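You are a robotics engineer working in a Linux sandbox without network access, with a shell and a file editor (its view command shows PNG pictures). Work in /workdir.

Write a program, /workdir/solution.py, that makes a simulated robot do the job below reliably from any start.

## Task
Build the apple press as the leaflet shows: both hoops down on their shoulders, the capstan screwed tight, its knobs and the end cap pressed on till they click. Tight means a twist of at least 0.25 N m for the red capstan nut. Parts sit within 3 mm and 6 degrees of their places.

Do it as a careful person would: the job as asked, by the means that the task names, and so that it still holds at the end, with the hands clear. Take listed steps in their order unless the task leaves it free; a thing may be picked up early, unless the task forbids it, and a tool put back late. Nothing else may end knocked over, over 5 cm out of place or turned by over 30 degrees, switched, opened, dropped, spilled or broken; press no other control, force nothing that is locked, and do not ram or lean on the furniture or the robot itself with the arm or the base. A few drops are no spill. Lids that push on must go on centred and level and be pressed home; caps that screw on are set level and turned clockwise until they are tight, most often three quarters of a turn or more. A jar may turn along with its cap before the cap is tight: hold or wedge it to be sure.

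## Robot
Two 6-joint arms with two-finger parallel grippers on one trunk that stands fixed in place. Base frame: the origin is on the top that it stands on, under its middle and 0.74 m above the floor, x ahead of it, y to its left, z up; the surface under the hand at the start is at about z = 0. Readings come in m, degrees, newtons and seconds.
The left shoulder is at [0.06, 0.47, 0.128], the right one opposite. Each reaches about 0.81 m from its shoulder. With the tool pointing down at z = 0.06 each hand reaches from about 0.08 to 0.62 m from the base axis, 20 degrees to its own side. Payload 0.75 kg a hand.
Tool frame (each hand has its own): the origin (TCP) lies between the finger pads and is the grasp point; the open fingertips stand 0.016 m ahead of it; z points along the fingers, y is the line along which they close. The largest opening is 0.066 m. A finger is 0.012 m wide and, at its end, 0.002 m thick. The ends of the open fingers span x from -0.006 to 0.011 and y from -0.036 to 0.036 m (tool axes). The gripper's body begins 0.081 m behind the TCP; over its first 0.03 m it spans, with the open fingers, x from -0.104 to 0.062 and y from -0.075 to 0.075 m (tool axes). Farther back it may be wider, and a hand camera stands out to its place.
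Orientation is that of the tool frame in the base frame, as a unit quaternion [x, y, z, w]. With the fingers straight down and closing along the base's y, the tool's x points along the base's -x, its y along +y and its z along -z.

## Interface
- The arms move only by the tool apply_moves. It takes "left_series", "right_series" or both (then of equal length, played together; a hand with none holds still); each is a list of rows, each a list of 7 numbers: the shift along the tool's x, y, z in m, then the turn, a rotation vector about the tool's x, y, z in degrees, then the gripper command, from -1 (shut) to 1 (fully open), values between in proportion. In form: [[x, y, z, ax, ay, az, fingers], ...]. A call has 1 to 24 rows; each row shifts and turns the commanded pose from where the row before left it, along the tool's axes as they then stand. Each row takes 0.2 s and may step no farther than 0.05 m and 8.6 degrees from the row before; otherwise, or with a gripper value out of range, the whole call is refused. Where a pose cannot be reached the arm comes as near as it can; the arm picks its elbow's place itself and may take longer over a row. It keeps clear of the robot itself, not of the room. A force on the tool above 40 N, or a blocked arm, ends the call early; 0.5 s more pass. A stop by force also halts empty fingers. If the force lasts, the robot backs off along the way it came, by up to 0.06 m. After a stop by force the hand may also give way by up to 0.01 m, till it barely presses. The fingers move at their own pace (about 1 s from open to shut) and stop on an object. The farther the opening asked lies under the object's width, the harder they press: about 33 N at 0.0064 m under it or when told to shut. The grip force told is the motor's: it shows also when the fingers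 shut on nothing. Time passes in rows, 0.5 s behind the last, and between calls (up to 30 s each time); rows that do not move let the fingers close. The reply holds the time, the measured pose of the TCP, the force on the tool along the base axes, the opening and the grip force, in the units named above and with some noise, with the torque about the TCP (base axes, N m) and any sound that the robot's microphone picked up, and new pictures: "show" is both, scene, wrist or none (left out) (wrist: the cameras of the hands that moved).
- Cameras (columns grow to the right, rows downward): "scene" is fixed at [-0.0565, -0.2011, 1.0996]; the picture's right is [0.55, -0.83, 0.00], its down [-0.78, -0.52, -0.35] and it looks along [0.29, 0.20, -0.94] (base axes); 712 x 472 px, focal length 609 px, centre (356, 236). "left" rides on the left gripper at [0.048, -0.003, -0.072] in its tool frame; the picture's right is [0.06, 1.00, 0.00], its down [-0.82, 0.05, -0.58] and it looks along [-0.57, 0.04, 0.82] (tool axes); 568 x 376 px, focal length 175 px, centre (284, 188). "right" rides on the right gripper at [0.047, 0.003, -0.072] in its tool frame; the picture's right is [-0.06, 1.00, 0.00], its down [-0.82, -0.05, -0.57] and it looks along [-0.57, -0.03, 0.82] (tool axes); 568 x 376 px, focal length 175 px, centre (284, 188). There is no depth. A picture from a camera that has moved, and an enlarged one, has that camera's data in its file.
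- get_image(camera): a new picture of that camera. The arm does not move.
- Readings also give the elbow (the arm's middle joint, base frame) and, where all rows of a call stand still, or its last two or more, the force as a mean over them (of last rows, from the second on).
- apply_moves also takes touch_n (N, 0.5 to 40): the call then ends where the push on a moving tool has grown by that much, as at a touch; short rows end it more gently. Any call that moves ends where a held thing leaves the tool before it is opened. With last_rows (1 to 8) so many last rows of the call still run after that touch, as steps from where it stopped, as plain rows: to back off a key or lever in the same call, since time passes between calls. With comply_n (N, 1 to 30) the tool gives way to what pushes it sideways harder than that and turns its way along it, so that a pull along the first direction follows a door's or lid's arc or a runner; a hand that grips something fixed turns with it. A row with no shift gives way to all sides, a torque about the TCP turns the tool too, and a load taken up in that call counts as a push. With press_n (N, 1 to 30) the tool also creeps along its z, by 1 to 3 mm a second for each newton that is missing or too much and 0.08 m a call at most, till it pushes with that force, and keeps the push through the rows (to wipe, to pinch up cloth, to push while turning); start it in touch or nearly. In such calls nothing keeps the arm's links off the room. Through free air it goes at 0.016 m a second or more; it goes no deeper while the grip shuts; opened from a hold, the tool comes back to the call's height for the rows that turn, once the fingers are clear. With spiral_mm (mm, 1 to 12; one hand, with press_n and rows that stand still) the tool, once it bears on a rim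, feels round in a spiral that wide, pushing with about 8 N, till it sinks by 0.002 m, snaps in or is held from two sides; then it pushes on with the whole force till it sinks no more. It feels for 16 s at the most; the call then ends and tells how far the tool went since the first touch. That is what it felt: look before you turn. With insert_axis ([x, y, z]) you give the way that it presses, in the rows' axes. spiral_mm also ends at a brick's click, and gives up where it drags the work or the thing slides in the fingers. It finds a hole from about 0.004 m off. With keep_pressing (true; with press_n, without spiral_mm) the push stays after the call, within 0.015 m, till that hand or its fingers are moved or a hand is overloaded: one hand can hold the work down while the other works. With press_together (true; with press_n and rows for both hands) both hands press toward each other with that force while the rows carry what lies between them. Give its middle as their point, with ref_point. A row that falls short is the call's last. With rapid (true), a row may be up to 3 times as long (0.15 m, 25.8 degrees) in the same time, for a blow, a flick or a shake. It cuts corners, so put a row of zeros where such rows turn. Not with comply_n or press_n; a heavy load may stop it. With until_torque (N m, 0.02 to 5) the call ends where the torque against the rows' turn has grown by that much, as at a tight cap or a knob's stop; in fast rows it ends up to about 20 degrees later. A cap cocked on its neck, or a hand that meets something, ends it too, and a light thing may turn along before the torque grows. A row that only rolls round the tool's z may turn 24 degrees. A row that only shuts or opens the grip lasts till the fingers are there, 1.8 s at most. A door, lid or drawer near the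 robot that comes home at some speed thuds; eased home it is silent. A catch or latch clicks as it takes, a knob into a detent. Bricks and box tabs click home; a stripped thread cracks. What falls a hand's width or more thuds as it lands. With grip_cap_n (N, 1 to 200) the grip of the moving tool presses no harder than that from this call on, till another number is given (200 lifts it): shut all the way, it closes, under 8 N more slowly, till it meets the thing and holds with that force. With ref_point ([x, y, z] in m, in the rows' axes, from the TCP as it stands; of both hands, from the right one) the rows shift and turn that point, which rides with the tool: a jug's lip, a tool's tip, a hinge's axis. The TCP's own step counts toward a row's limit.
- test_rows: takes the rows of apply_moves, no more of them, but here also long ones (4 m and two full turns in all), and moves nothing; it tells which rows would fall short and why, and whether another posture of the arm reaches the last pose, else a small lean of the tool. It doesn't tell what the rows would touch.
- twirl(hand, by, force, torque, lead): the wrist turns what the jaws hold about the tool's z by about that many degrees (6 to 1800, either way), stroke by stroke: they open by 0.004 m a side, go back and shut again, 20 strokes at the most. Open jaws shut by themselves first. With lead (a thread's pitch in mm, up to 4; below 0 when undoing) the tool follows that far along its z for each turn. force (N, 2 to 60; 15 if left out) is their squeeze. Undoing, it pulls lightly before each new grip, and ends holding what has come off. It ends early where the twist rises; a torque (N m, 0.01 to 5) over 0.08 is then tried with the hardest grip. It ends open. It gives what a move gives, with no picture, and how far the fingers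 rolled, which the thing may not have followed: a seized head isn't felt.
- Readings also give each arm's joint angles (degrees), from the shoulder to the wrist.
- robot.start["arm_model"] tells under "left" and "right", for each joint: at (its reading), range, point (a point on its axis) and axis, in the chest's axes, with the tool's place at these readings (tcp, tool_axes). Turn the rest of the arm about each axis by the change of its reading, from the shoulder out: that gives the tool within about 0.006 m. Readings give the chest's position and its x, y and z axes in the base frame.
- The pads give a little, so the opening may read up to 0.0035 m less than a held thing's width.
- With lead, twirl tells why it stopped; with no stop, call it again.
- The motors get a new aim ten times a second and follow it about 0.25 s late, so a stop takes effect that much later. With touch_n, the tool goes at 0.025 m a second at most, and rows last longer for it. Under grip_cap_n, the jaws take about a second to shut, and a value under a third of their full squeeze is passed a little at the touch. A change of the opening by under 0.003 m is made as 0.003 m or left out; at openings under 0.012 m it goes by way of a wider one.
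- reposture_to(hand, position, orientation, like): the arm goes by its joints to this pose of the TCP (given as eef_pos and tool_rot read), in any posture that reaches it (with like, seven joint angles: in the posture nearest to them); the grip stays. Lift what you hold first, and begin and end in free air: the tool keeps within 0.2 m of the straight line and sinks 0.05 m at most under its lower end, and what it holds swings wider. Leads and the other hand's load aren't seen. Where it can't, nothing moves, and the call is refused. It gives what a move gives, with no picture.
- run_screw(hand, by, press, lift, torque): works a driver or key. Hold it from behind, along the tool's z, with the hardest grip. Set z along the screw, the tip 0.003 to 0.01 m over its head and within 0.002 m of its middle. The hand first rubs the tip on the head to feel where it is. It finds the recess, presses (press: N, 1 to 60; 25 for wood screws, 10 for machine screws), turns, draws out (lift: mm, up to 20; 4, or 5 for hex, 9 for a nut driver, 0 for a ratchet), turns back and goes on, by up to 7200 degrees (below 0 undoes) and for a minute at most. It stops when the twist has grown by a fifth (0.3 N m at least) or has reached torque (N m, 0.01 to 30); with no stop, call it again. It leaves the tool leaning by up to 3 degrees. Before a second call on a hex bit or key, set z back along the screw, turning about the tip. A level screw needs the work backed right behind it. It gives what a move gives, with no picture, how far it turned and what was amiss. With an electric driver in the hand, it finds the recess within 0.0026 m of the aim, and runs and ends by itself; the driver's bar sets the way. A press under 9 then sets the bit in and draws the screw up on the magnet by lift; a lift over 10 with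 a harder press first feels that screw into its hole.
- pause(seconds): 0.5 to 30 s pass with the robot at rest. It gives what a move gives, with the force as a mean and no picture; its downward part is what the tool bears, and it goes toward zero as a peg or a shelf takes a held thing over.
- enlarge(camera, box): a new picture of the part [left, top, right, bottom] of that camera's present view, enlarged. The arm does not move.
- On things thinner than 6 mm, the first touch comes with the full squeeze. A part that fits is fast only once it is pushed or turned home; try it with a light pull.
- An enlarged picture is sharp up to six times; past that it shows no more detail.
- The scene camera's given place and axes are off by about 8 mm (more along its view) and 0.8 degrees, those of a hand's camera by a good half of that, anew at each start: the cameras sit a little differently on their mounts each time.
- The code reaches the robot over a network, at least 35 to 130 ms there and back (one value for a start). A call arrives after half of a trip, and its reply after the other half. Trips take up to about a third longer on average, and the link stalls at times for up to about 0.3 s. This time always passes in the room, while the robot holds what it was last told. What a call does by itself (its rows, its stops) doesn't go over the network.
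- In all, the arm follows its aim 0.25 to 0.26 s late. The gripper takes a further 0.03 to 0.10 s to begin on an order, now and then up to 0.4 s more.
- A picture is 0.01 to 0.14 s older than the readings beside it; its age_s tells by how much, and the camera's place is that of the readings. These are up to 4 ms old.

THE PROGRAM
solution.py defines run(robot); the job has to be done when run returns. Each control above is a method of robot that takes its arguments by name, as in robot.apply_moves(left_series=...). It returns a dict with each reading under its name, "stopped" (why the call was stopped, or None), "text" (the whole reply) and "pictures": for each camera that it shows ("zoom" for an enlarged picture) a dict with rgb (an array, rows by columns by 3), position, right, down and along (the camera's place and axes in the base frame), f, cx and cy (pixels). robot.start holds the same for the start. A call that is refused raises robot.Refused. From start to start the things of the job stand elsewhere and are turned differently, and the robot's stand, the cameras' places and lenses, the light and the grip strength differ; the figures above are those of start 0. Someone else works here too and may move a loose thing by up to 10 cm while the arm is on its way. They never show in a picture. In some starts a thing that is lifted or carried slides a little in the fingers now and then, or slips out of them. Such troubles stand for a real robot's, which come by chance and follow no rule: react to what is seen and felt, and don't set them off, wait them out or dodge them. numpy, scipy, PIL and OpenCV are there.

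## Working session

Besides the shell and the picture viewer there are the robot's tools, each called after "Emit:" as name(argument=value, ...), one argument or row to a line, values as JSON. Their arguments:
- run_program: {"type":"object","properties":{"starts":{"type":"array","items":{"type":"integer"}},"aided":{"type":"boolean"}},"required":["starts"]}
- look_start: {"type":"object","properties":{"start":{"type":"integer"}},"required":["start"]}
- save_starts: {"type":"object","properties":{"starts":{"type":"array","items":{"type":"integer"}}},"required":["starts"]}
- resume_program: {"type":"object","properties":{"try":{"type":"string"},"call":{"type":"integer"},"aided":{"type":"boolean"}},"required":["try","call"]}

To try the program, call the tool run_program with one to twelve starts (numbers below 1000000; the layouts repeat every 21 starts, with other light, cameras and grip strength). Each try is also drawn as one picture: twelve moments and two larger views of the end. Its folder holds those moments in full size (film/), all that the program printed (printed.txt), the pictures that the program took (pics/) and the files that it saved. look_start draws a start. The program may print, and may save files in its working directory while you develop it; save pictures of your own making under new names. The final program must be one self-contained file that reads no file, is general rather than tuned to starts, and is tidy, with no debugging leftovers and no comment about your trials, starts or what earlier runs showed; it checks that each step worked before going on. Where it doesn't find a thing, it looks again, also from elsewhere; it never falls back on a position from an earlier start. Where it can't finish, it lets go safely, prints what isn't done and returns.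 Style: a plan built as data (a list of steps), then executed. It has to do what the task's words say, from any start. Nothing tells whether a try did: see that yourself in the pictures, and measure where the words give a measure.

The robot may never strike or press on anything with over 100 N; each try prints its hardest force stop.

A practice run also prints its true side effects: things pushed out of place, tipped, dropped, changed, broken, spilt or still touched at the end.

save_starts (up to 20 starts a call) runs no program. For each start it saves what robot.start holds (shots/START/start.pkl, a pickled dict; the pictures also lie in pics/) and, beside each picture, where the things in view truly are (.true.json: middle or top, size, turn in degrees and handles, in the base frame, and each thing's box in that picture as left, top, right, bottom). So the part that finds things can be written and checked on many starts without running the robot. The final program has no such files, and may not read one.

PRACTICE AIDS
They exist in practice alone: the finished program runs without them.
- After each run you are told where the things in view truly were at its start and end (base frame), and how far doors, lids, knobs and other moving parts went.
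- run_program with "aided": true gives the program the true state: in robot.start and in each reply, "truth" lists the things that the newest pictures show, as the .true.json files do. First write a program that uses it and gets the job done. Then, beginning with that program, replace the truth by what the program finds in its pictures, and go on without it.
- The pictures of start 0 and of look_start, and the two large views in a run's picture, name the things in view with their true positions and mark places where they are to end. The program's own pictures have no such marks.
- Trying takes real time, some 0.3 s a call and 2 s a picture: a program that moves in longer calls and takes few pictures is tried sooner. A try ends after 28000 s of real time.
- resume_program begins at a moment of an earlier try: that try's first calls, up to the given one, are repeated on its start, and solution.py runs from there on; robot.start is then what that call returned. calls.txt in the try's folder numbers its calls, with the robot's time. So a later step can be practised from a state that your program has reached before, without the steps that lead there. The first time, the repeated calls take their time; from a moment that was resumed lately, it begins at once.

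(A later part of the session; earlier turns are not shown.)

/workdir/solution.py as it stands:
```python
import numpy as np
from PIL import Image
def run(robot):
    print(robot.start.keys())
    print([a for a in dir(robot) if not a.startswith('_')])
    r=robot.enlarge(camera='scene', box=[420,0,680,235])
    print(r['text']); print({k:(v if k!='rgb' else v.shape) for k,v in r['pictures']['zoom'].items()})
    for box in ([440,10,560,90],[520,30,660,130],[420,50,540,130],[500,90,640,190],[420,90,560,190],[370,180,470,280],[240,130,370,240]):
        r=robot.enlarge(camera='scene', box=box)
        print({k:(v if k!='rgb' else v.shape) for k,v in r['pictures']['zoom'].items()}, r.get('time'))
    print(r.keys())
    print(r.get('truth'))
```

View /workdir/pics/m.png

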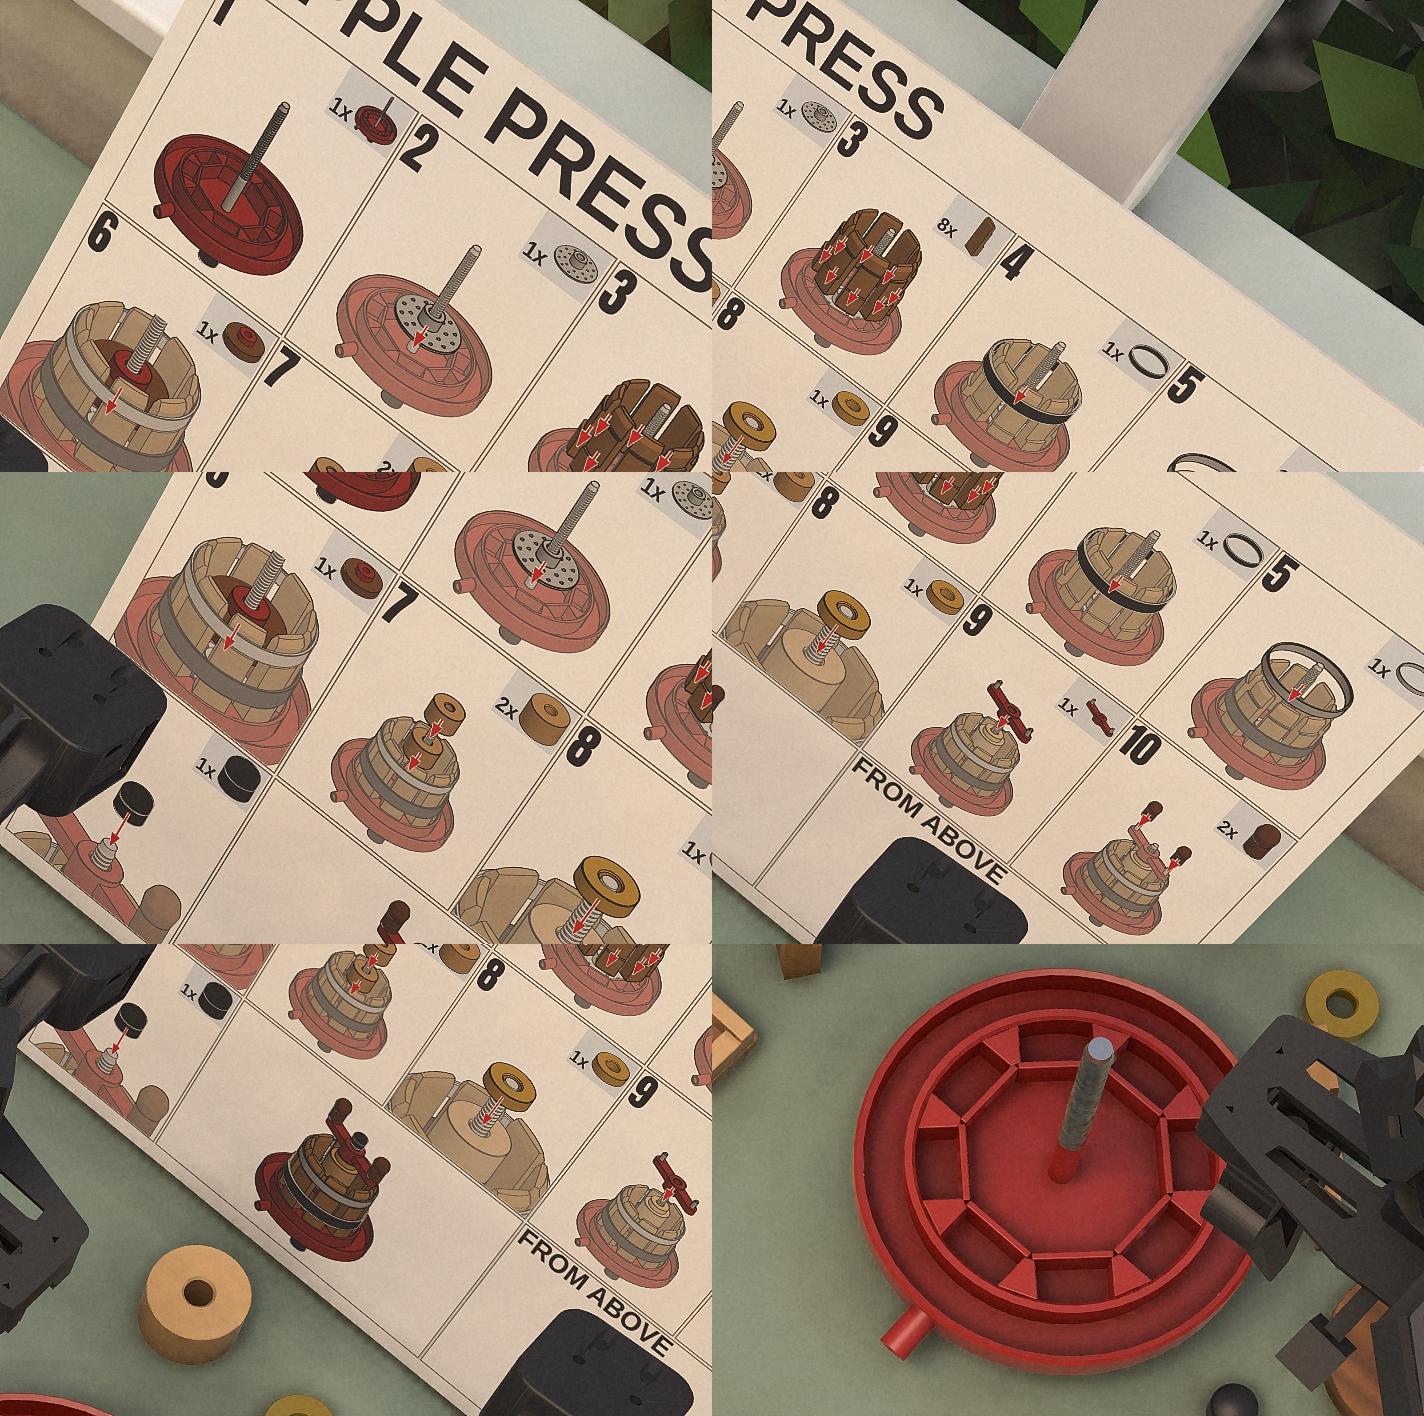

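View /workdir/pics/ov6.png

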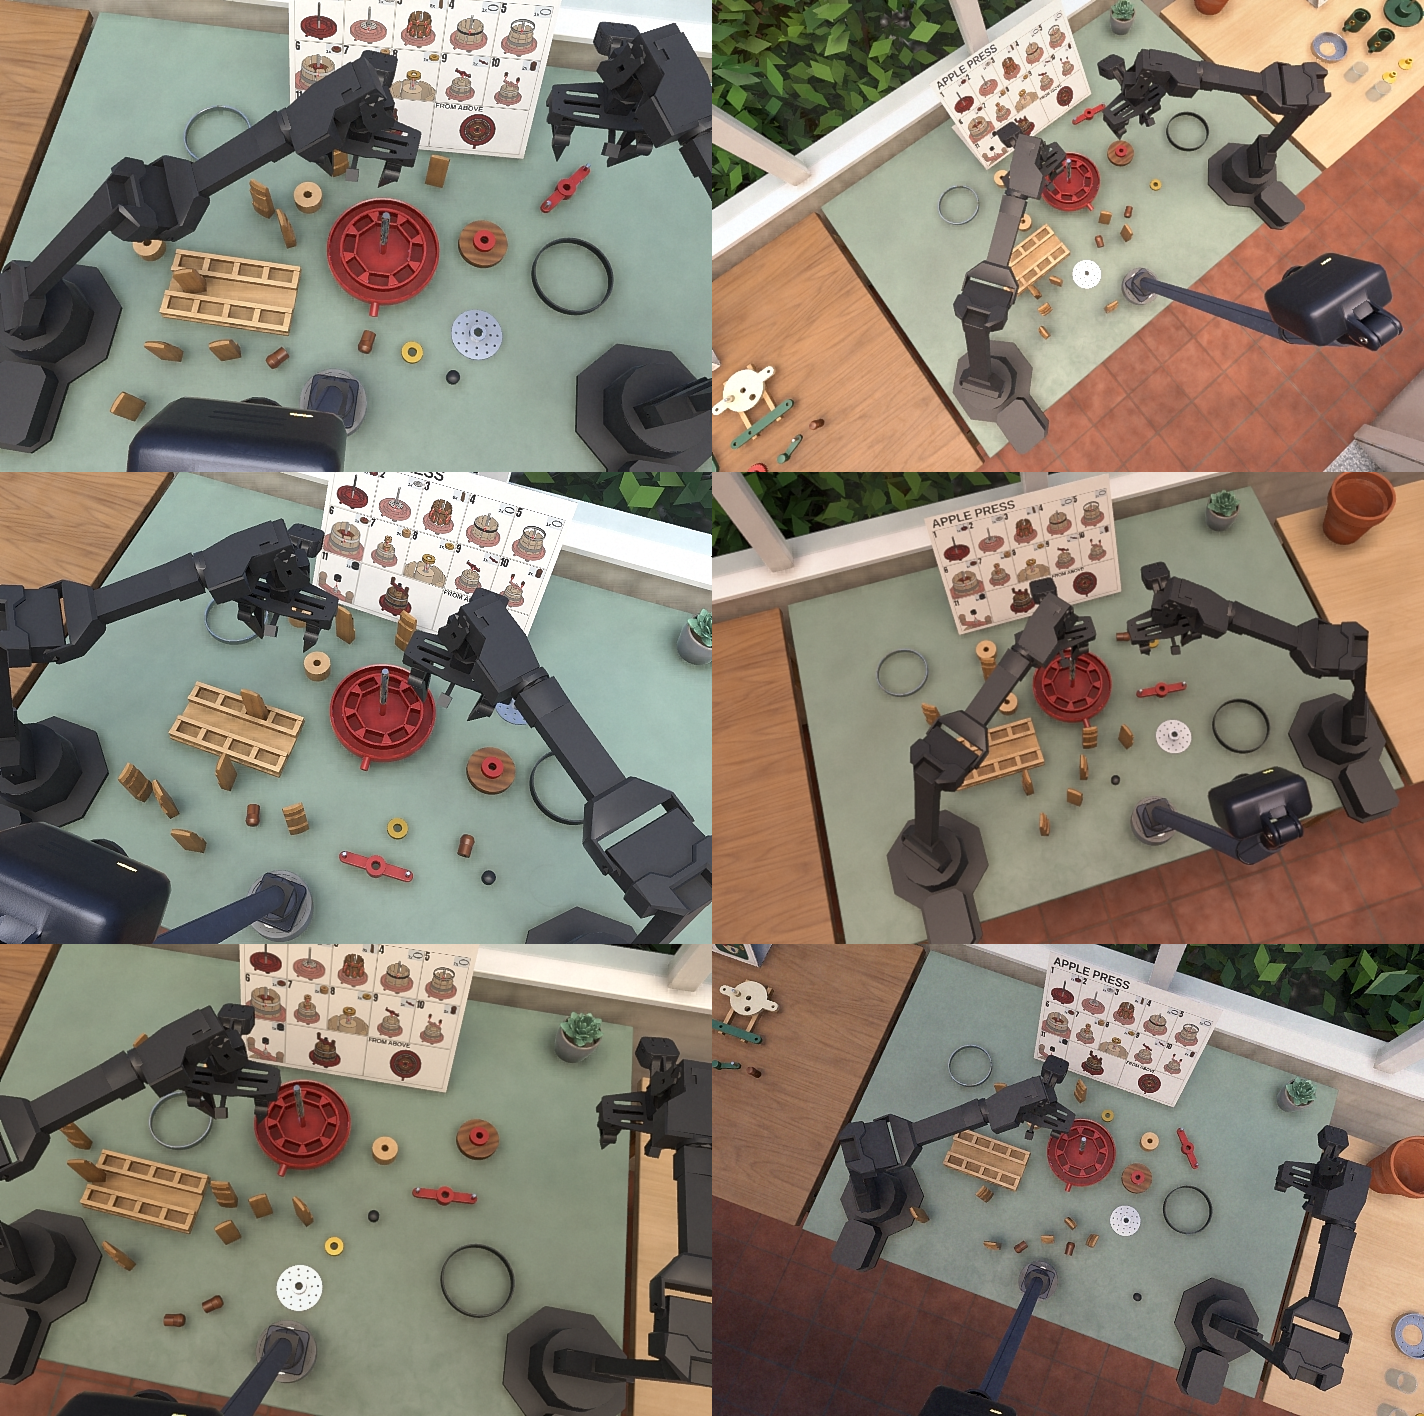

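```bash
cd /workdir; mkdir -p src; cat > src/base0.py <<'E'
import numpy as np, pickle, time, os
from scipy.spatial.transform import Rotation as Rot
np.set_printoptions(precision=4,suppress=True,linewidth=200)
def pose(r,h): return np.array(r[h+'_eef_pos']), Rot.from_quat(r[h+'_tool_rot']).as_matrix()
def rv(v): return Rot.from_rotvec(v).as_matrix()
RD=np.diag([-1.,1,-1])
def tool(yaw=0,lean=0):
    return rv([0,0,np.radians(yaw)])@rv([0,-np.radians(lean),0])@RD
def rows_to(p,R,p1,R1,g,step=0.04,ang=8):
    w=Rot.from_matrix(R.T@R1).as_rotvec()
    n=int(max(1,np.ceil(np.linalg.norm(p1-p)/step),np.ceil(np.degrees(np.linalg.norm(w))/ang)))
    out=[]
    for i in range(n):
        out.append([*map(float,R.T@(p1-p)/n),*map(float,np.degrees(w)/n),g]); R=R@rv(w/n)
    return out
E
cat src/base0.py > solution.py; cat >> solution.py <<'E'
def run(robot):
    print(os.getcwd(), os.listdir('.'), os.cpu_count())
    r=robot.start
    def show(tag,r,h='left'):
        p,R=pose(r,h); print(tag,r['time'],p,np.degrees(Rot.from_matrix(R@RD.T).as_rotvec()),r[h+'_ft_force'],r[h+'_ft_torque'],r[h+'_joint angles'],r['stopped'])
    show('s',r)
    Z=[0,0,0,0,0,0,1]
    for i in range(3):
        t=time.time(); r=robot.apply_moves(left_series=[Z]); show('zero %.2f'%(time.time()-t),r)
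    print(r['text'])
    for ax in range(3):
        for s in (1,-1):
            for i in range(6):
                row=list(Z); row[ax]=s*0.001
                r=robot.apply_moves(left_series=[row]); show(f'ax{ax} {s}',r)
    for ax in range(3):
        for s in (-1,1):
            row=list(Z); row[ax]=s*0.03
            r=robot.apply_moves(left_series=[row]); show(f'big ax{ax} {s}',r)
            r=robot.apply_moves(left_series=[Z]); show('   zero',r)
    r=robot.test_rows(left_series=[[0,-0.3,0,0,0,0,1]]); print(r)
    t=time.time(); r=robot.get_image(camera='left'); print(time.time()-t, r.keys(), r['text'])
    t=time.time(); r=robot.enlarge(camera='left',box=[200,100,342,194]); print(time.time()-t, r.keys(), r['text'])
    t=time.time(); r=robot.get_image(camera='scene'); print(time.time()-t, r.keys(), r['text'])
    t=time.time(); r=robot.apply_moves(left_series=[Z]*24); print(time.time()-t); print(r['text'])
E
```

```text
(no output)
```

Emit:
run_program(
  starts=[0],
)

```text
start 0: the program ran to its end; ended at 49 s after 56 calls; force stops 0; side effects: none; picture: runs/004_start0/film.png
truly, at the start (base frame, m): red press pan middle [0.336, -0.022, 0.086], turned -89.0 degrees; oak stave middle [0.291, 0.377, 0.049], turned -13.0 degrees; oak stave middle [0.496, 0.286, 0.049], turned 32.0 degrees; oak stave middle [0.088, 0.23, 0.049], turned -15.0 degrees; oak stave middle [0.067, 0.296, 0.049], turned -106.0 degrees; oak stave middle [0.506, 0.059, 0.049], turned -46.0 degrees; oak stave middle [0.443, 0.221, 0.049], turned 20.0 degrees; oak stave middle [0.437, 0.367, 0.049], turned -173.0 degrees; oak stave middle [0.089, 0.177, 0.049], turned 21.0 degrees; steel drain plate middle [0.392, -0.188, 0.009], turned -73.0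 degrees; black hoop middle [0.193, -0.344, 0.009], turned -8.0 degrees; silver hoop middle [0.601, 0.279, 0.007], turned 1.0 degrees; wooden press plate middle [0.164, 0.034, 0.014], turned -90.0 degrees; round beech block middle [0.399, 0.153, 0.014], turned -130.0 degrees; round beech block middle [0.52, 0.153, 0.014], turned 174.0 degrees; brass thrust washer middle [0.316, -0.403, 0.005], turned -103.0 degrees
truly, at the end (base frame, m): red press pan middle [0.336, -0.022, 0.086], turned -89.0 degrees; oak stave middle [0.291, 0.377, 0.049], turned -13.0 degrees; oak stave middle [0.496, 0.286, 0.049], turned 32.0 degrees; oak stave middle [0.088, 0.23, 0.049], turned -15.0 degrees; oak stave middle [0.067, 0.296, 0.049], turned -106.0 degrees; oak stave middle [0.506, 0.059, 0.049], turned -46.0 degrees; oak stave middle [0.443, 0.221, 0.049], turned 20.0 degrees; oak stave middle [0.437, 0.367, 0.049], turned -173.0 degrees; oak stave middle [0.089, 0.177, 0.049], turned 21.0 degrees; steel drain plate middle [0.392, -0.188, 0.009], turned -73.0 degrees; black hoop middle [0.193, -0.344, 0.009], turned -8.0 degrees; silver hoop middle [0.601, 0.279, 0.007], turned 1.0 degrees; wooden press plate middle [0.164, 0.034, 0.014], turned -90.0 degrees; round beech block middle [0.399, 0.153, 0.014], turned -130.0 degrees; round beech block middle [0.52, 0.153, 0.014], turned 174.0 degrees; brass thrust washer middle [0.316, -0.403, 0.005], turned -103.0 degrees
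282] [ 1.0313  1.0313 -0.4583] [-3.8, 4.2, -2.7] [-0.03, -0.05, -0.09] [43.6, 10.0, 0.0, 77.2, 0.0, 94.3, 43.0] None
big ax1 1 38.4 [0.3568 0.2152 0.2251] [1.1458 1.2604 0.    ] [4.7, -4.1, 2.0] [-0.03, 0.09, 0.08] [40.6, 7.3, 0.0, 81.4, 0.0, 93.1, 40.6] None
   zero 39.3 [0.3564 0.2155 0.2246] [ 1.2604  1.375  -0.1146] [3.6, -4.4, 2.5] [0.03, 0.03, 0.03] [40.6, 7.3, 0.0, 81.6, 0.0, 93.1, 40.5] None
big ax2 -1 40.1 [0.3542 0.2179 0.2513] [ 1.4895  1.7186 -0.2292] [-0.8, 0.4, -2.6] [-0.02, -0.02, 0.06] [40.6, 7.3, 0.0, 76.4, 0.0, 98.6, 40.3] None
   zero 40.9 [0.3543 0.2178 0.2528] [ 1.4895  1.6041 -0.2292] [-1.9, 0.4, -2.7] [-0.06, -0.03, 0.06] [40.6, 7.3, 0.0, 76.1, 0.0, 98.8, 40.3] None
big ax2 1 41.8 [0.356  0.2163 0.2261] [ 1.2604  1.375  -0.3437] [4.7, -4.7, 1.7] [-0.02, 0.04, 0.08] [40.6, 7.2, 0.0, 81.4, 0.0, 93.3, 40.3] None
   zero 42.6 [0.356  0.2168 0.2251] [ 1.2604  1.375  -0.3437] [4.3, -4.3, 3.0] [0.05, 0.04, 0.01] [40.6, 7.1, 0.0, 81.7, 0.0, 93.1, 40.3] None
{'stopped': None, 'text': 'left hand would fall short: row 1 (row 1: the arm is stretched; short by 0.12 m and 0.0 degrees; no clear posture reaches the last pose from here)', 'left hand would fall short': 'row 1 (row 1: the arm is stretched; short by 0.12 m and 0.0 degrees; no clear posture reaches the last pose from here)', 'pictures': {}}
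0.5013670921325684 dict_keys(['stopped', 'text', 'taken', 'pictures']) taken
0.4638035297393799 dict_keys(['stopped', 'text', '4.00 times; it has an f, cx and cy of its own', 'pictures']) 4.00 times; it has an f, cx and cy of its own
0.6706647872924805 dict_keys(['stopped', 'text', 'taken', 'pictures']) taken
3.398259162902832
time: 48.6
left_eef_pos: [0.3557, 0.2173, 0.2251]
left_tool_rot: [0.002, 1.0, 0.011, -0.012]
left_ft_force: [3.4, -3.2, 1.1]
left_mean force: [3.81, -3.78, 1.66]
left_ft_torque: [0.02, 0.04, 0.06]
left_opening: 0.0661
left_grip_force: 0.0
left_joint angles: [40.6, 7.0, 0.0, 81.8, 0.0, 93.1, 40.3]
left_elbow: [0.1329, 0.408, 0.419]
right_eef_pos: [0.2768, -0.0809, 0.2756]
right_tool_rot: [-0.004, 1.0, -0.011, -0.006]
right_ft_force: [0.2, 0.1, -0.1]
right_mean force: [-0.26, -0.61, -0.23]
right_ft_torque: [0.0, 0.03, -0.02]
right_opening: 0.0661
right_grip_force: 0.1
right_joint angles: [60.9, 21.2, 0.0, 51.6, 0.1, 108.7, 60.4]
right_elbow: [0.14, -0.3269, 0.3858]
left joints allow a turn about the tool's z of: [210.0, -130.0]
chest position: [0.0001, 0.0001, 0.128]
chest axes: [[1.0, 0.0, 0.0], [0.0, 1.0, 0.0], [0.0, 0.0, 1.0]]
```

```bash
cd /workdir; head -75 runs/004_start0/printed.txt | cut -c1-170
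```

```text
/workdir/runs/004_start0 ['.link', 'solution.py', 'printed.txt', 'pics'] 2
s 0.0 [0.3557 0.2187 0.2286] [ 0.6875  1.0313 -0.3438] [0.5, -0.5, 0.4] [-0.01, -0.07, -0.02] [40.3, 6.4, 0.0, 82.0, 0.1, 92.9, 40.0] None
zero 0.64 0.8 [0.3553 0.2192 0.2287] [ 0.9167  1.1458 -0.3438] [-1.8, 2.5, -1.9] [-0.09, -0.03, 0.0] [40.3, 6.4, 0.0, 82.0, 0.1, 93.1, 40.0] None
zero 0.60 1.6 [0.3553 0.2191 0.2287] [ 0.9167  1.1458 -0.3438] [-1.1, 1.7, -1.3] [-0.07, -0.02, 0.0] [40.3, 6.4, 0.0, 81.9, 0.1, 93.1, 40.0] None
zero 0.65 2.5 [0.3553 0.2191 0.2288] [ 0.9167  1.1458 -0.3438] [-1.7, 1.6, -0.8] [-0.06, -0.02, -0.04] [40.3, 6.4, 0.0, 81.9, 0.1, 93.1, 40.0] None
time: 2.5
left_eef_pos: [0.3553, 0.2191, 0.2288]
left_tool_rot: [0.003, 1.0, 0.008, -0.01]
left_ft_force: [-1.7, 1.6, -0.8]
left_mean force: [-1.43, 1.36, -1.18]
left_ft_torque: [-0.06, -0.02, -0.04]
left_opening: 0.0661
left_grip_force: 0.1
left_joint angles: [40.3, 6.4, 0.0, 81.9, 0.1, 93.1, 40.0]
left_elbow: [0.131, 0.41, 0.4199]
right_eef_pos: [0.2765, -0.0814, 0.2754]
right_tool_rot: [-0.003, 1.0, -0.012, -0.006]
right_ft_force: [-1.6, -4.5, -2.8]
right_mean force: [-2.25, -4.36, -2.96]
right_ft_torque: [0.01, -0.01, 0.0]
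right_opening: 0.0661
right_grip_force: 0.1
right_joint angles: [60.9, 21.0, 0.0, 51.9, 0.1, 108.6, 60.4]
right_elbow: [0.1391, -0.3279, 0.3871]
left joints allow a turn about the tool's z of: [210.0, -130.0]
chest position: [0.0001, 0.0001, 0.128]
chest axes: [[1.0, 0.0, 0.0], [0.0, 1.0, 0.0], [0.0, 0.0, 1.0]]
ax0 1 3.3 [0.3553 0.2191 0.2288] [ 0.9167  1.1458 -0.3438] [0.9, -1.7, 0.6] [-0.03, 0.08, -0.04] [40.3, 6.4, 0.0, 81.9, 0.0, 93.1, 40.0] None
ax0 1 4.2 [0.3554 0.219  0.2287] [ 0.9167  1.0313 -0.3438] [2.8, -1.7, 2.4] [0.03, 0.04, -0.07] [40.3, 6.4, 0.0, 81.9, 0.0, 93.1, 40.0] None
ax0 1 5.0 [0.355  0.2187 0.2285] [ 0.9167  1.0313 -0.4583] [3.2, -1.7, 2.6] [0.01, 0.12, -0.07] [40.4, 6.4, 0.0, 82.0, 0.0, 93.1, 40.0] None
ax0 1 5.9 [0.3542 0.2187 0.2274] [ 1.0313  1.1458 -0.4583] [4.1, -3.2, 2.0] [0.02, 0.07, -0.09] [40.5, 6.4, 0.0, 82.2, 0.0, 93.0, 40.1] None
ax0 1 6.7 [0.3537 0.2183 0.2273] [ 1.0313  1.1458 -0.4583] [3.6, -2.9, 2.0] [0.01, 0.04, -0.08] [40.6, 6.3, 0.0, 82.3, 0.0, 93.0, 40.2] None
ax0 1 7.5 [0.3529 0.2181 0.2271] [ 1.0313  1.1458 -0.4583] [3.9, -3.3, 2.0] [0.01, 0.06, -0.08] [40.7, 6.3, 0.0, 82.4, 0.0, 93.0, 40.2] None
ax0 -1 8.4 [0.3524 0.2183 0.2262] [ 1.1458  1.375  -0.4583] [3.0, -1.7, 1.0] [-0.01, 0.05, -0.04] [40.7, 6.3, 0.0, 82.5, 0.0, 93.0, 40.3] None
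ax0 -1 9.2 [0.3524 0.2182 0.2263] [ 1.0312  1.375  -0.4583] [0.9, 0.6, -0.8] [-0.05, 0.01, -0.03] [40.7, 6.3, 0.0, 82.5, 0.0, 93.0, 40.3] None
ax0 -1 10.0 [0.3524 0.2182 0.2263] [ 1.0312  1.2604 -0.4583] [0.1, 0.6, -1.6] [-0.08, 0.01, -0.03] [40.7, 6.3, 0.0, 82.5, 0.0, 93.0, 40.3] None
ax0 -1 10.9 [0.3525 0.2181 0.2265] [ 1.0312  1.2604 -0.4583] [-1.9, 1.5, -1.4] [-0.05, -0.03, -0.02] [40.7, 6.3, 0.0, 82.5, 0.0, 93.0, 40.3] None
ax0 -1 11.7 [0.3524 0.2182 0.2267] [ 1.0312  1.2604 -0.4583] [-3.2, 1.6, -2.8] [-0.09, -0.01, 0.02] [40.7, 6.3, 0.0, 82.5, 0.0, 93.0, 40.3] None
ax0 -1 12.6 [0.3524 0.2184 0.2267] [ 1.0312  1.2604 -0.4583] [-2.3, 2.0, -1.4] [-0.02, 0.04, 0.08] [40.7, 6.3, 0.0, 82.4, 0.0, 93.0, 40.3] None
ax1 1 13.4 [0.3535 0.2192 0.2269] [ 1.1458  1.2604 -0.3437] [-1.6, 1.2, -1.6] [-0.03, 0.04, 0.09] [40.5, 6.3, 0.0, 82.4, 0.0, 93.0, 40.2] None
ax1 1 14.2 [0.3537 0.2193 0.227 ] [ 1.1458  1.2604 -0.3437] [-1.9, 1.3, -1.8] [0.01, 0.02, 0.07] [40.5, 6.3, 0.0, 82.4, 0.0, 93.0, 40.2] None
ax1 1 15.1 [0.3544 0.2202 0.227 ] [ 1.1458  1.2604 -0.2292] [-0.3, -0.7, 0.0] [0.0, 0.02, 0.08] [40.3, 6.3, 0.0, 82.4, 0.0, 93.0, 40.0] None
ax1 1 15.9 [0.3551 0.2207 0.227 ] [ 1.1458  1.2604 -0.2292] [1.8, -2.1, 1.6] [0.0, 0.1, 0.11] [40.2, 6.3, 0.0, 82.4, 0.0, 93.0, 39.9] None
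ax1 1 16.7 [0.3551 0.2208 0.227 ] [ 1.1458  1.2604 -0.2292] [2.3, -2.3, 1.4] [0.02, 0.1, 0.05] [40.2, 6.3, 0.0, 82.4, 0.0, 93.0, 39.9] None
ax1 1 17.6 [0.356  0.2219 0.227 ] [ 1.1458  1.1458 -0.2292] [3.5, -4.3, 2.7] [0.04, 0.07, 0.06] [40.0, 6.3, 0.0, 82.4, 0.0, 93.0, 39.7] None
ax1 -1 18.4 [0.356  0.222  0.2269] [ 1.1458  1.2604 -0.2292] [3.0, -3.2, 1.2] [0.05, 0.05, 0.05] [40.0, 6.3, 0.0, 82.4, 0.0, 93.0, 39.7] None
ax1 -1 19.2 [0.3559 0.222  0.2269] [ 1.1458  1.2604 -0.2292] [1.6, 0.2, 0.3] [-0.02, 0.03, 0.03] [40.0, 6.3, 0.0, 82.4, 0.0, 93.0, 39.7] None
ax1 -1 20.0 [0.3559 0.222  0.227 ] [ 1.1458  1.2604 -0.2292] [-0.7, 0.5, -0.8] [-0.01, 0.02, 0.01] [40.0, 6.3, 0.0, 82.4, 0.0, 93.0, 39.7] None
ax1 -1 20.9 [0.3559 0.222  0.227 ] [ 1.1458  1.2604 -0.2292] [-0.3, -0.7, -0.1] [-0.01, 0.06, 0.01] [40.0, 6.3, 0.0, 82.4, 0.0, 93.0, 39.7] None
ax1 -1 21.7 [0.3559 0.222  0.2271] [ 1.1458  1.2604 -0.2292] [-1.3, 1.5, -1.8] [-0.05, -0.01, -0.04] [40.0, 6.3, 0.0, 82.4, 0.0, 93.0, 39.7] None
ax1 -1 22.5 [0.3557 0.2218 0.2272] [ 1.1458  1.2604 -0.2292] [-3.2, 2.9, -2.8] [-0.04, 0.01, -0.04] [40.0, 6.3, 0.0, 82.4, 0.0, 93.0, 39.7] None
ax2 1 23.4 [0.3556 0.2216 0.2273] [ 1.0313  1.1458 -0.2292] [-1.8, 1.9, -1.3] [0.0, 0.04, -0.04] [40.0, 6.3, 0.0, 82.4, 0.0, 93.0, 39.7] None
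ax2 1 24.2 [0.3563 0.2207 0.2275] [ 0.9167  1.0313 -0.3438] [0.8, -0.5, 0.0] [0.02, 0.04, -0.06] [40.1, 6.3, 0.0, 82.3, 0.0, 92.8, 39.7] None
ax2 1 25.0 [0.3565 0.2205 0.2274] [ 0.8021  0.9167 -0.3438] [2.1, -0.5, 0.7] [0.02, 0.04, -0.05] [40.1, 6.3, 0.0, 82.4, 0.0, 92.7, 39.7] None
ax2 1 25.9 [0.3569 0.2203 0.2272] [ 0.6875  0.8021 -0.3438] [0.9, -1.3, 1.1] [0.01, 0.06, -0.08] [40.1, 6.3, 0.0, 82.4, 0.0, 92.5, 39.8] None
ax2 1 26.7 [0.3574 0.2199 0.227 ] [ 0.5729  0.6875 -0.3438] [1.3, -0.2, 1.4] [0.02, 0.06, -0.07] [40.1, 6.3, 0.0, 82.4, 0.0, 92.3, 39.8] None
ax2 1 27.6 [0.3574 0.2196 0.2256] [ 0.5729  0.6875 -0.3438] [1.0, -1.5, 1.6] [0.02, 0.12, -0.05] [40.1, 6.3, 0.0, 82.7, 0.0, 92.0, 39.8] None
ax2 -1 28.4 [0.3574 0.2196 0.2255] [ 0.5729  0.6875 -0.3438] [1.4, -0.6, 1.5] [-0.03, 0.01, -0.05] [40.1, 6.3, 0.0, 82.7, 0.0, 92.0, 39.8] None
ax2 -1 29.2 [0.3572 0.2198 0.2254] [ 0.6875  0.6875 -0.3438] [0.7, -0.7, -0.1] [-0.07, -0.04, -0.04] [40.1, 6.3, 0.0, 82.7, 0.0, 92.1, 39.8] None
ax2 -1 30.1 [0.3565 0.2204 0.2255] [ 0.8021  0.9167 -0.3438] [-0.5, 1.1, 0.6] [-0.07, -0.02, -0.05] [40.1, 6.3, 0.0, 82.7, 0.0, 92.3, 39.8] None
ax2 -1 30.9 [0.3555 0.221  0.2255] [ 1.0313  1.1458 -0.3438] [-2.9, 3.2, -2.3] [-0.04, -0.04, -0.1] [40.1, 6.3, 0.0, 82.7, 0.0, 92.7, 39.8] None
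ax2 -1 31.8 [0.3551 0.2212 0.2265] [ 1.1458  1.2604 -0.3437] [-3.0, 2.9, -2.7] [-0.1, -0.02, -0.05] [40.1, 6.3, 0.0, 82.5, 0.0, 92.9, 39.8] None
ax2 -1 32.6 [0.355  0.2211 0.2271] [ 1.1458  1.2604 -0.3437] [-2.4, 3.1, -2.5] [-0.04, -0.06, -0.02] [40.2, 6.3, 0.0, 82.3, 0.0, 93.1, 39.8] None
big ax0 -1 33.4 [0.3818 0.2195 0.2281] [0.9167 1.1459 0.    ] [-4.3, 3.5, -3.2] [-0.04, -0.02, 0.08] [37.9, 10.5, 0.0, 76.5, 0.0, 94.5, 37.8] None
   zero 34.3 [0.3822 0.2194 0.2282] [0.9167 1.1459 0.    ] [-4.8, 3.6, -2.9] [-0.07, -0.03, 0.04] [37.9, 10.6, 0.0, 76.3, 0.0, 94.5, 37.8] None
big ax0 1 35.1 [0.3581 0.2179 0.2247] [ 1.1458  1.375  -0.4583] [4.8, -3.6, 2.6] [0.07, 0.05, -0.07] [40.2, 7.2, 0.0, 81.6, 0.0, 93.0, 39.7] None
   zero 35.9 [0.3574 0.2186 0.2247] [ 1.1458  1.375  -0.4583] [5.2, -4.5, 1.3] [0.03, 0.04, -0.06] [40.2, 7.1, 0.0, 81.8, 0.0, 93.0, 39.7] None
big ax1 -1 36.8 [0.3533 0.1912 0.2278] [ 1.0313  1.0313 -0.4583] [-4.2, 3.6, -2.4] [-0.03, -0.01, -0.06] [43.6, 9.9, 0.0, 77.4, 0.0, 94.2, 43.0] None
   zero 37.6 [0.3538 0.1907 0.2282] [ 1.0313  1.0313 -0.4583] [-3.8, 4.2, -2.7] [-0.03, -0.05, -0.09] [43.6, 10.0, 0.0, 77.2, 0.0, 94.3, 43.0] None
big ax1 1 38.4 [0.3568 0.2152 0.2251] [1.1458 1.2604 0.    ] [4.7, -4.1, 2.0] [-0.03, 0.09, 0.08] [40.6, 7.3, 0.0, 81.4, 0.0, 93.1, 40.6] None
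   zero 39.3 [0.3564 0.2155 0.2246] [ 1.2604  1.375  -0.1146] [3.6, -4.4, 2.5] [0.03, 0.03, 0.03] [40.6, 7.3, 0.0, 81.6, 0.0, 93.1, 40.5] None
big ax2 -1 40.1 [0.3542 0.2179 0.2513] [ 1.4895  1.7186 -0.2292] [-0.8, 0.4, -2.6] [-0.02, -0.02, 0.06] [40.6, 7.3, 0.0, 76.4, 0.0, 98.6, 40.3] None
   zero 40.9 [0.3543 0.2178 0.2528] [ 1.4895  1.6041 -0.2292] [-1.9, 0.4, -2.7] [-0.06, -0.03, 0.06] [40.6, 7.3, 0.0, 76.1, 0.0, 98.8, 40.3] None
big ax2 1 41.8 [0.356  0.2163 0.2261] [ 1.2604  1.375  -0.3437] [4.7, -4.7, 1.7] [-0.02, 0.04, 0.08] [40.6, 7.2, 0.0, 81.4, 0.0, 93.3, 40.3] None
   zero 42.6 [0.356  0.2168 0.2251] [ 1.2604  1.375  -0.3437] [4.3, -4.3, 3.0] [0.05, 0.04, 0.01] [40.6, 7.1, 0.0, 81.7, 0.0, 93.1, 40.3] None
```

```bash
cd /workdir; cat > src/kin.py <<'E'
SHOULDER = {'left': np.array([0.06, 0.47, 0.128]), 'right': np.array([0.06, -0.47, 0.128])}
SIDE = {'left': -1.0, 'right': 1.0}
def Rx(a): return rv([a,0,0])
def Ry(a): return rv([0,a,0])
def Rz(a): return rv([0,0,a])
UP=np.hypot(0.3,0.06); BEND=np.arctan2(0.06,0.3)
def fk(h,q,full=False):
    s=SIDE[h]; S=SHOULDER[h]
    A=Rz(s*q[0]); B=A@Ry(q[1]); E=S+B@[0.06,0,0.3]; C=B@Ry(q[2]); W=E+C@[0,0,0.3]
    D=C@Rz(s*q[3]); F=D@Ry(q[4]); T=F@Rz(s*q[5]); P=W+0.2*T[:,2]
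    if full: return P,T,[S,S,E,W,W,W],[s*A[:,2],B[:,1],B[:,1],s*C[:,2],D[:,1],s*T[:,2]]
    return P,T
def ik(h,p,R):
    s=SIDE[h]; d=p-0.2*R[:,2]-SHOULDER[h]
    az=np.arctan2(d[1],d[0]); r=np.hypot(d[0],d[1]); L=np.hypot(r,d[2])
    c=(L*L-UP*UP-0.09)/(2*UP*0.3)
    b=np.arccos(np.clip(c,-1,1))
    q2=np.arctan2(r,d[2])-np.arctan2(0.3*np.sin(b),UP+0.3*np.cos(b))-BEND
    q3=b+BEND
    M=(Rz(az)@Ry(q2+q3)).T@R
    q5=np.arccos(np.clip(M[2,2],-1,1)); q4=np.arctan2(M[1,2],M[0,2]); q6=np.arctan2(M[2,1],-M[2,0])
    return np.array([s*az,q2,q3,s*q4,q5,s*q6]),L
def jac(h,q):
    P,T,pts,ax=fk(h,q,True)
    return np.array([np.r_[np.cross(a,P-o),a] for o,a in zip(pts,ax)]).T
def joints(r,h): return np.radians(np.delete(r[h+'_joint angles'],2))
E
cat src/base0.py src/kin.py > /tmp/t.py; cat >> /tmp/t.py <<'E'
for s in range(20):
    r=pickle.load(open(f'shots/{s}/start.pkl','rb'))
    c=r['pictures']['scene']; print(s,c['position'],c['along'],c['f'],r['pictures']['left']['f'],r['pictures']['right']['f'],r['chest position'],r['arm_model']['left']['point'][1],c['rgb'].shape,r['pictures']['left']['rgb'].shape)
    if s<3:
      for h in SIDE:
        p,R=pose(r,h); q=joints(r,h); P,T=fk(h,q); print('   ',P-p,np.degrees(Rot.from_matrix(T@R.T).as_rotvec()),np.degrees(ik(h,p,R)[0]-q))
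        c=r['pictures'][h]; print('     cam',R.T@(c['position']-p),R.T@c['right'],R.T@c['along'])
import re
print()
for l in open('runs/004_start0/printed.txt'):
    if l.startswith(('big','   zero','ax0')):
        v=[np.array([float(x) for x in re.split(r'[ ,]+',g.strip())]) for g in re.findall(r'\[([^\]]*)\]',l)]
        q=np.radians(np.delete(v[4],2)); print(l[:12],jac('left',q).T@np.r_[v[2],v[3]],np.degrees(q))
E
python3 /tmp/t.py
```

```text
0 [-0.0565 -0.2011  1.0996] [ 0.2942  0.1956 -0.9355] 609.1 175.2 175.2 [0.0001, 0.0001, 0.128] [0.06, 0.47, 0.0] (472, 712, 3) (376, 568, 3)
    [ 0.0003 -0.0002 -0.0007] [0.0748 0.0264 0.0393] [-0.012  -0.1131  0.0078  0.0389  0.037  -0.0502]
     cam [ 0.0479 -0.0025 -0.0718] [ 0.0607  0.9982 -0.0026] [-0.5756  0.037   0.8169]
    [ 0.      0.0004 -0.0003] [0.032 0.099 0.071] [ 0.0215 -0.1035  0.1046 -0.1055 -0.0214  0.0615]
     cam [ 0.0473  0.0029 -0.0705] [-0.0603  0.9982 -0.0008] [-0.574  -0.034   0.8182]
1 [-0.0142 -0.1994  1.1152] [ 0.2322  0.2176 -0.948 ] 559.9 175.2 175.2 [0.0001, -0.0, 0.1282] [0.06, 0.47, 0.0] (472, 712, 3) (376, 568, 3)
    [-0.     -0.0003 -0.0002] [-0.0853 -0.0502 -0.027 ] [-0.0153  0.0649 -0.1448 -0.0079  0.1786  0.0095]
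     cam [ 0.0475 -0.0022 -0.0716] [0.0622 0.998  0.0022] [-0.5758  0.0341  0.8169]
    [ 0.0004  0.0001 -0.0002] [ 0.041  -0.0389 -0.0437] [ 0.0311 -0.0232 -0.0057  0.003   0.0854 -0.0119]
     cam [ 0.0473  0.0028 -0.0706] [-0.0588  0.9983  0.0013] [-0.5751 -0.0349  0.8173]
2 [-0.0206  0.2147  1.1033] [ 0.3059 -0.1259 -0.9437] 581.4 175.2 175.2 [0.0, -0.0, 0.128] [0.06, 0.47, 0.0] (472, 712, 3) (376, 568, 3)
    [ 0.0003 -0.0008 -0.0007] [-0.0081 -0.0002 -0.0708] [-0.0323 -0.1447  0.0746 -0.004   0.0765  0.0377]
     cam [ 0.0469 -0.0028 -0.0718] [0.0596 0.9982 0.0001] [-0.5747  0.0343  0.8176]
    [ 0.0002  0.0008 -0.0002] [0.0182 0.0909 0.0566] [-0.0114 -0.1746  0.198  -0.082  -0.0671  0.033 ]
     cam [ 0.0473  0.0031 -0.0708] [-0.0615  0.9981 -0.0003] [-0.5741 -0.0352  0.818 ]
3 [0.0647 0.1475 1.1149] [ 0.2102 -0.128  -0.9693] 642.1 175.2 175.2 [0.0, -0.0001, 0.1279] [0.06, 0.47, 0.0] (472, 712, 3) (376, 568, 3)
4 [0.0389 0.1359 1.2039] [ 0.1692 -0.0498 -0.9843] 511.0 175.2 175.2 [-0.0001, 0.0001, 0.1279] [0.06, 0.47, 0.0] (472, 712, 3) (376, 568, 3)
5 [-0.2792 -0.097   1.3778] [ 0.4085  0.1352 -0.9027] 648.4 175.2 175.2 [0.0001, 0.0002, 0.1281] [0.06, 0.47, 0.0] (472, 712, 3) (376, 568, 3)
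6 [-0.1287 -0.0661  1.0248] [ 0.3717  0.0579 -0.9266] 648.4 175.2 175.2 [0.0, -0.0, 0.1281] [0.06, 0.47, 0.0] (472, 712, 3) (376, 568, 3)
7 [0.019  0.2291 1.1077] [ 0.1826 -0.1492 -0.9718] 383.2 175.2 175.2 [-0.0001, 0.0001, 0.128] [0.06, 0.47, 0.0] (472, 712, 3) (376, 568, 3)
8 [-0.1269 -0.175   1.0497] [ 0.4244  0.156  -0.8919] 648.4 175.2 175.2 [0.0, -0.0, 0.1279] [0.06, 0.47, 0.0] (472, 712, 3) (376, 568, 3)
9 [-0.2157  0.2592  1.4081] [ 0.3506 -0.1073 -0.9304] 648.4 175.2 175.2 [0.0001, -0.0002, 0.128] [0.06, 0.47, 0.0] (472, 712, 3) (376, 568, 3)
10 [-0.0576 -0.1147  1.0829] [ 0.3385  0.0633 -0.9389] 599.4 175.2 175.2 [-0.0001, -0.0001, 0.1281] [0.06, 0.47, 0.0] (472, 712, 3) (376, 568, 3)
11 [ 0.1028 -0.0281  1.1767] [ 0.1508  0.0562 -0.987 ] 437.2 175.2 175.2 [0.0001, 0.0002, 0.1279] [0.06, 0.47, 0.0] (472, 712, 3) (376, 568, 3)
12 [ 0.1085 -0.319   1.1145] [ 0.0603  0.2193 -0.9738] 504.0 175.2 175.2 [-0.0001, 0.0, 0.1281] [0.06, 0.47, 0.0] (472, 712, 3) (376, 568, 3)
13 [-0.1059  0.1937  1.0534] [ 0.3016 -0.0706 -0.9508] 445.5 175.2 175.2 [0.0001, -0.0001, 0.1281] [0.06, 0.47, 0.0] (472, 712, 3) (376, 568, 3)
14 [0.0788 0.1761 1.1438] [ 0.1054 -0.0292 -0.994 ] 431.4 175.2 175.2 [-0.0002, 0.0, 0.128] [0.06, 0.47, 0.0] (472, 712, 3) (376, 568, 3)
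15 [-0.0485 -0.1588  1.1243] [ 0.307   0.1977 -0.931 ] 506.2 175.2 175.2 [-0.0, 0.0001, 0.128] [0.06, 0.47, 0.0] (472, 712, 3) (376, 568, 3)
16 [0.1003 0.1419 1.1008] [ 0.1934 -0.0669 -0.9788] 489.5 175.2 175.2 [0.0, 0.0001, 0.1281] [0.06, 0.47, 0.0] (472, 712, 3) (376, 568, 3)
17 [-0.0691  0.0366  1.0516] [ 0.2858 -0.0352 -0.9576] 465.1 175.2 175.2 [-0.0002, 0.0, 0.128] [0.06, 0.47, 0.0] (472, 712, 3) (376, 568, 3)
18 [ 0.0097 -0.0052  1.1214] [ 0.171  -0.0047 -0.9853] 462.8 175.2 175.2 [0.0001, -0.0, 0.128] [0.06, 0.47, 0.0] (472, 712, 3) (376, 568, 3)
19 [ 0.037  -0.2045  1.1178] [ 0.1646  0.2053 -0.9648] 576.4 175.2 175.2 [0.0, -0.0, 0.1279] [0.06, 0.47, 0.0] (472, 712, 3) (376, 568, 3)

ax0 1 3.3 [0 [ 0.3172 -0.0119 -0.4766  0.2185 -0.3125 -0.0418] [40.3  6.4 81.9  0.  93.1 40. ]
ax0 1 4.2 [0 [-0.1296 -0.5566 -1.2761 -0.0977 -0.5852 -0.0701] [40.3  6.4 81.9  0.  93.1 40. ]
ax0 1 5.0 [0 [-0.2322 -0.5567 -1.3461 -0.0836 -0.596  -0.0718] [40.4  6.4 82.   0.  93.1 40. ]
ax0 1 5.9 [0 [ 0.0011 -0.195  -1.5231 -0.0134 -0.9614 -0.0908] [40.5  6.4 82.2  0.  93.  40.1]
ax0 1 6.7 [0 [ 0.0255 -0.2794 -1.4417 -0.0078 -0.8757 -0.0805] [40.6  6.3 82.3  0.  93.  40.2]
ax0 1 7.5 [0 [ 0.064  -0.2179 -1.5225  0.0251 -0.9574 -0.0809] [40.7  6.3 82.4  0.  93.  40.2]
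ax0 -1 8.4 [ [-0.2178 -0.0233 -0.9173 -0.0923 -0.6386 -0.0412] [40.7  6.3 82.5  0.  93.  40.3]
ax0 -1 9.2 [ [-0.3723  0.3125  0.1535 -0.163  -0.0882 -0.0314] [40.7  6.3 82.5  0.  93.  40.3]
ax0 -1 10.0  [-0.1709  0.5424  0.4863 -0.0361  0.0084 -0.0321] [40.7  6.3 82.5  0.  93.  40.3]
ax0 -1 10.9  [ 0.0593  0.2484  0.8241  0.0391  0.4193 -0.0206] [40.7  6.3 82.5  0.  93.  40.3]
ax0 -1 11.7  [0.3174 0.6752 1.4277 0.2358 0.6097 0.0181] [40.7  6.3 82.5  0.  93.  40.3]
ax0 -1 12.6  [-0.0864  0.2582  1.0174  0.0361  0.6183  0.0787] [40.7  6.3 82.4  0.  93.  40.3]
big ax0 -1 3 [-0.1291  0.712   1.9228 -0.0089  1.0511  0.0795] [37.9 10.5 76.5  0.  94.5 37.8]
   zero 34.3 [0.0041 0.5183 1.89   0.0561 1.1186 0.0391] [37.9 10.6 76.3  0.  94.5 37.8]
big ax0 1 35 [-0.0662 -0.3547 -1.8399 -0.0893 -1.0977 -0.0693] [40.2  7.2 81.6  0.  93.  39.7]
   zero 35.9 [ 0.0915  0.2042 -1.6663  0.0202 -1.316  -0.0601] [40.2  7.1 81.8  0.  93.  39.7]
big ax1 -1 3 [ 0.1772  0.3952  1.7051  0.0754  1.064  -0.0604] [43.6  9.9 77.4  0.  94.2 43. ]
   zero 37.6 [-0.0807  0.4748  1.7845 -0.0923  1.0582 -0.0896] [43.6 10.  77.2  0.  94.3 43. ]
big ax1 1 38 [-0.0587 -0.1297 -1.7428  0.0904 -1.1854  0.0774] [40.6  7.3 81.4  0.  93.1 40.6]
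   zero 39.3 [ 0.3598 -0.3979 -1.7766  0.1955 -1.0589  0.0301] [40.6  7.3 81.6  0.  93.1 40.5]
big ax2 -1 4 [0.0241 0.8733 0.8711 0.0385 0.1243 0.0599] [40.6  7.3 76.4  0.  98.6 40.3]
   zero 40.9 [0.3019 0.7735 1.0037 0.2033 0.2578 0.059 ] [40.6  7.3 76.1  0.  98.8 40.3]
big ax2 1 41 [ 0.1191  0.0002 -1.7574  0.1411 -1.2961  0.0786] [40.6  7.2 81.4  0.  93.3 40.3]
   zero 42.6 [ 0.1719 -0.5207 -1.9909  0.081  -1.1292  0.0104] [40.6  7.1 81.7  0.  93.1 40.3]
```

```bash
cd /workdir; cat > src/xlib.py <<'E'
class Arm:
    def __init__(s,robot,h):
        s.robot=robot; s.h=h; s.r=robot.start; s.p,s.R=pose(s.r,h); s.g=1.0
    def send(s,rows,**k):
        for i in range(0,len(rows),24):
            s.r=s.robot.apply_moves(**{s.h+'_series':rows[i:i+24]},**k)
            if s.r['stopped']:
                print('STOP',s.r['stopped']); s.p,s.R=pose(s.r,s.h); return s.r
        return s.r
    def go(s,p,R=None,step=0.03,**k):
        R=s.R if R is None else R; p=np.array(p,float)
        rows=rows_to(s.p,s.R,p,R,s.g,step); s.p,s.R=p,R
        return s.send(rows,**k)
    def jrows(s,q1):
        q0=ik(s.h,s.p,s.R)[0]; n=1
        while True:
            ps=[fk(s.h,q0+(q1-q0)*i/n) for i in range(n+1)]
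            if all(np.linalg.norm(a[0]-b[0])<0.04 and np.degrees(Rot.from_matrix(a[1].T@b[1]).magnitude())<8 for a,b in zip(ps,ps[1:])): break
            n+=1
        rows=[]
        for a,b in zip(ps,ps[1:]): rows+=rows_to(*a,*b,s.g,0.05,8.5)
        s.p,s.R=ps[-1]; return rows
    def jgo(s,p,R,**k): return s.send(s.jrows(ik(s.h,np.array(p,float),R)[0]),**k)
    def grip(s,g,**k):
        s.g=g; return s.send([[0,0,0,0,0,0,g]],**k)
    def fine(s,p,R,n=2):
        p=np.array(p,float)
        for i in range(n):
            pm,Rm=pose(s.r,s.h); s.go(s.p+0.8*(p-pm),rv(0.8*Rot.from_matrix(R@Rm.T).as_rotvec())@s.R)
    def az(s,p): d=np.array(p)-SHOULDER[s.h]; return np.degrees(np.arctan2(d[1],d[0]))
    def park(s):
        a=-SIDE[s.h]*65
        s.jgo(SHOULDER[s.h]+[0.25*np.cos(np.radians(a)),0.25*np.sin(np.radians(a)),0.16],tool(a))
def proj(c,P):
    d=np.asarray(P)-c['position']; z=d@c['along']
    return np.stack([c['cx']+c['f']*(d@c['right'])/z,c['cy']+c['f']*(d@c['down'])/z],-1)
def zoom(robot,cam,uv,k=6):
    W,H=(712,472) if cam=='scene' else (568,376)
    w,h=W/k/2,H/k/2; u=np.clip(uv[0],w,W-w); v=np.clip(uv[1],h,H-h)
    return robot.enlarge(camera=cam,box=[float(u-w),float(v-h),float(u+w),float(v+h)])
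E
cat src/base0.py src/kin.py src/xlib.py > solution.py; cat >> solution.py <<'E'
def run(robot):
    L,R=Arm(robot,'left'),Arm(robot,'right')
    for a in (L,R):
        a.go([*a.p[:2],0.28]); a.park()
    r=robot.get_image(camera='scene'); c=r['pictures']['scene']
    import json; json.dump(r['truth'],open('truth.json','w'))
    for t in r['truth']:
        print(t)
        zoom(robot,'scene',proj(c,t['centre']),6 if 'pan' not in t['name'] else 4)
    for uv in ([250,242],[252,282],[481,179],[556,258],[270,200]):
        zoom(robot,'scene',uv,6)
E
```

```text
(no output)
```

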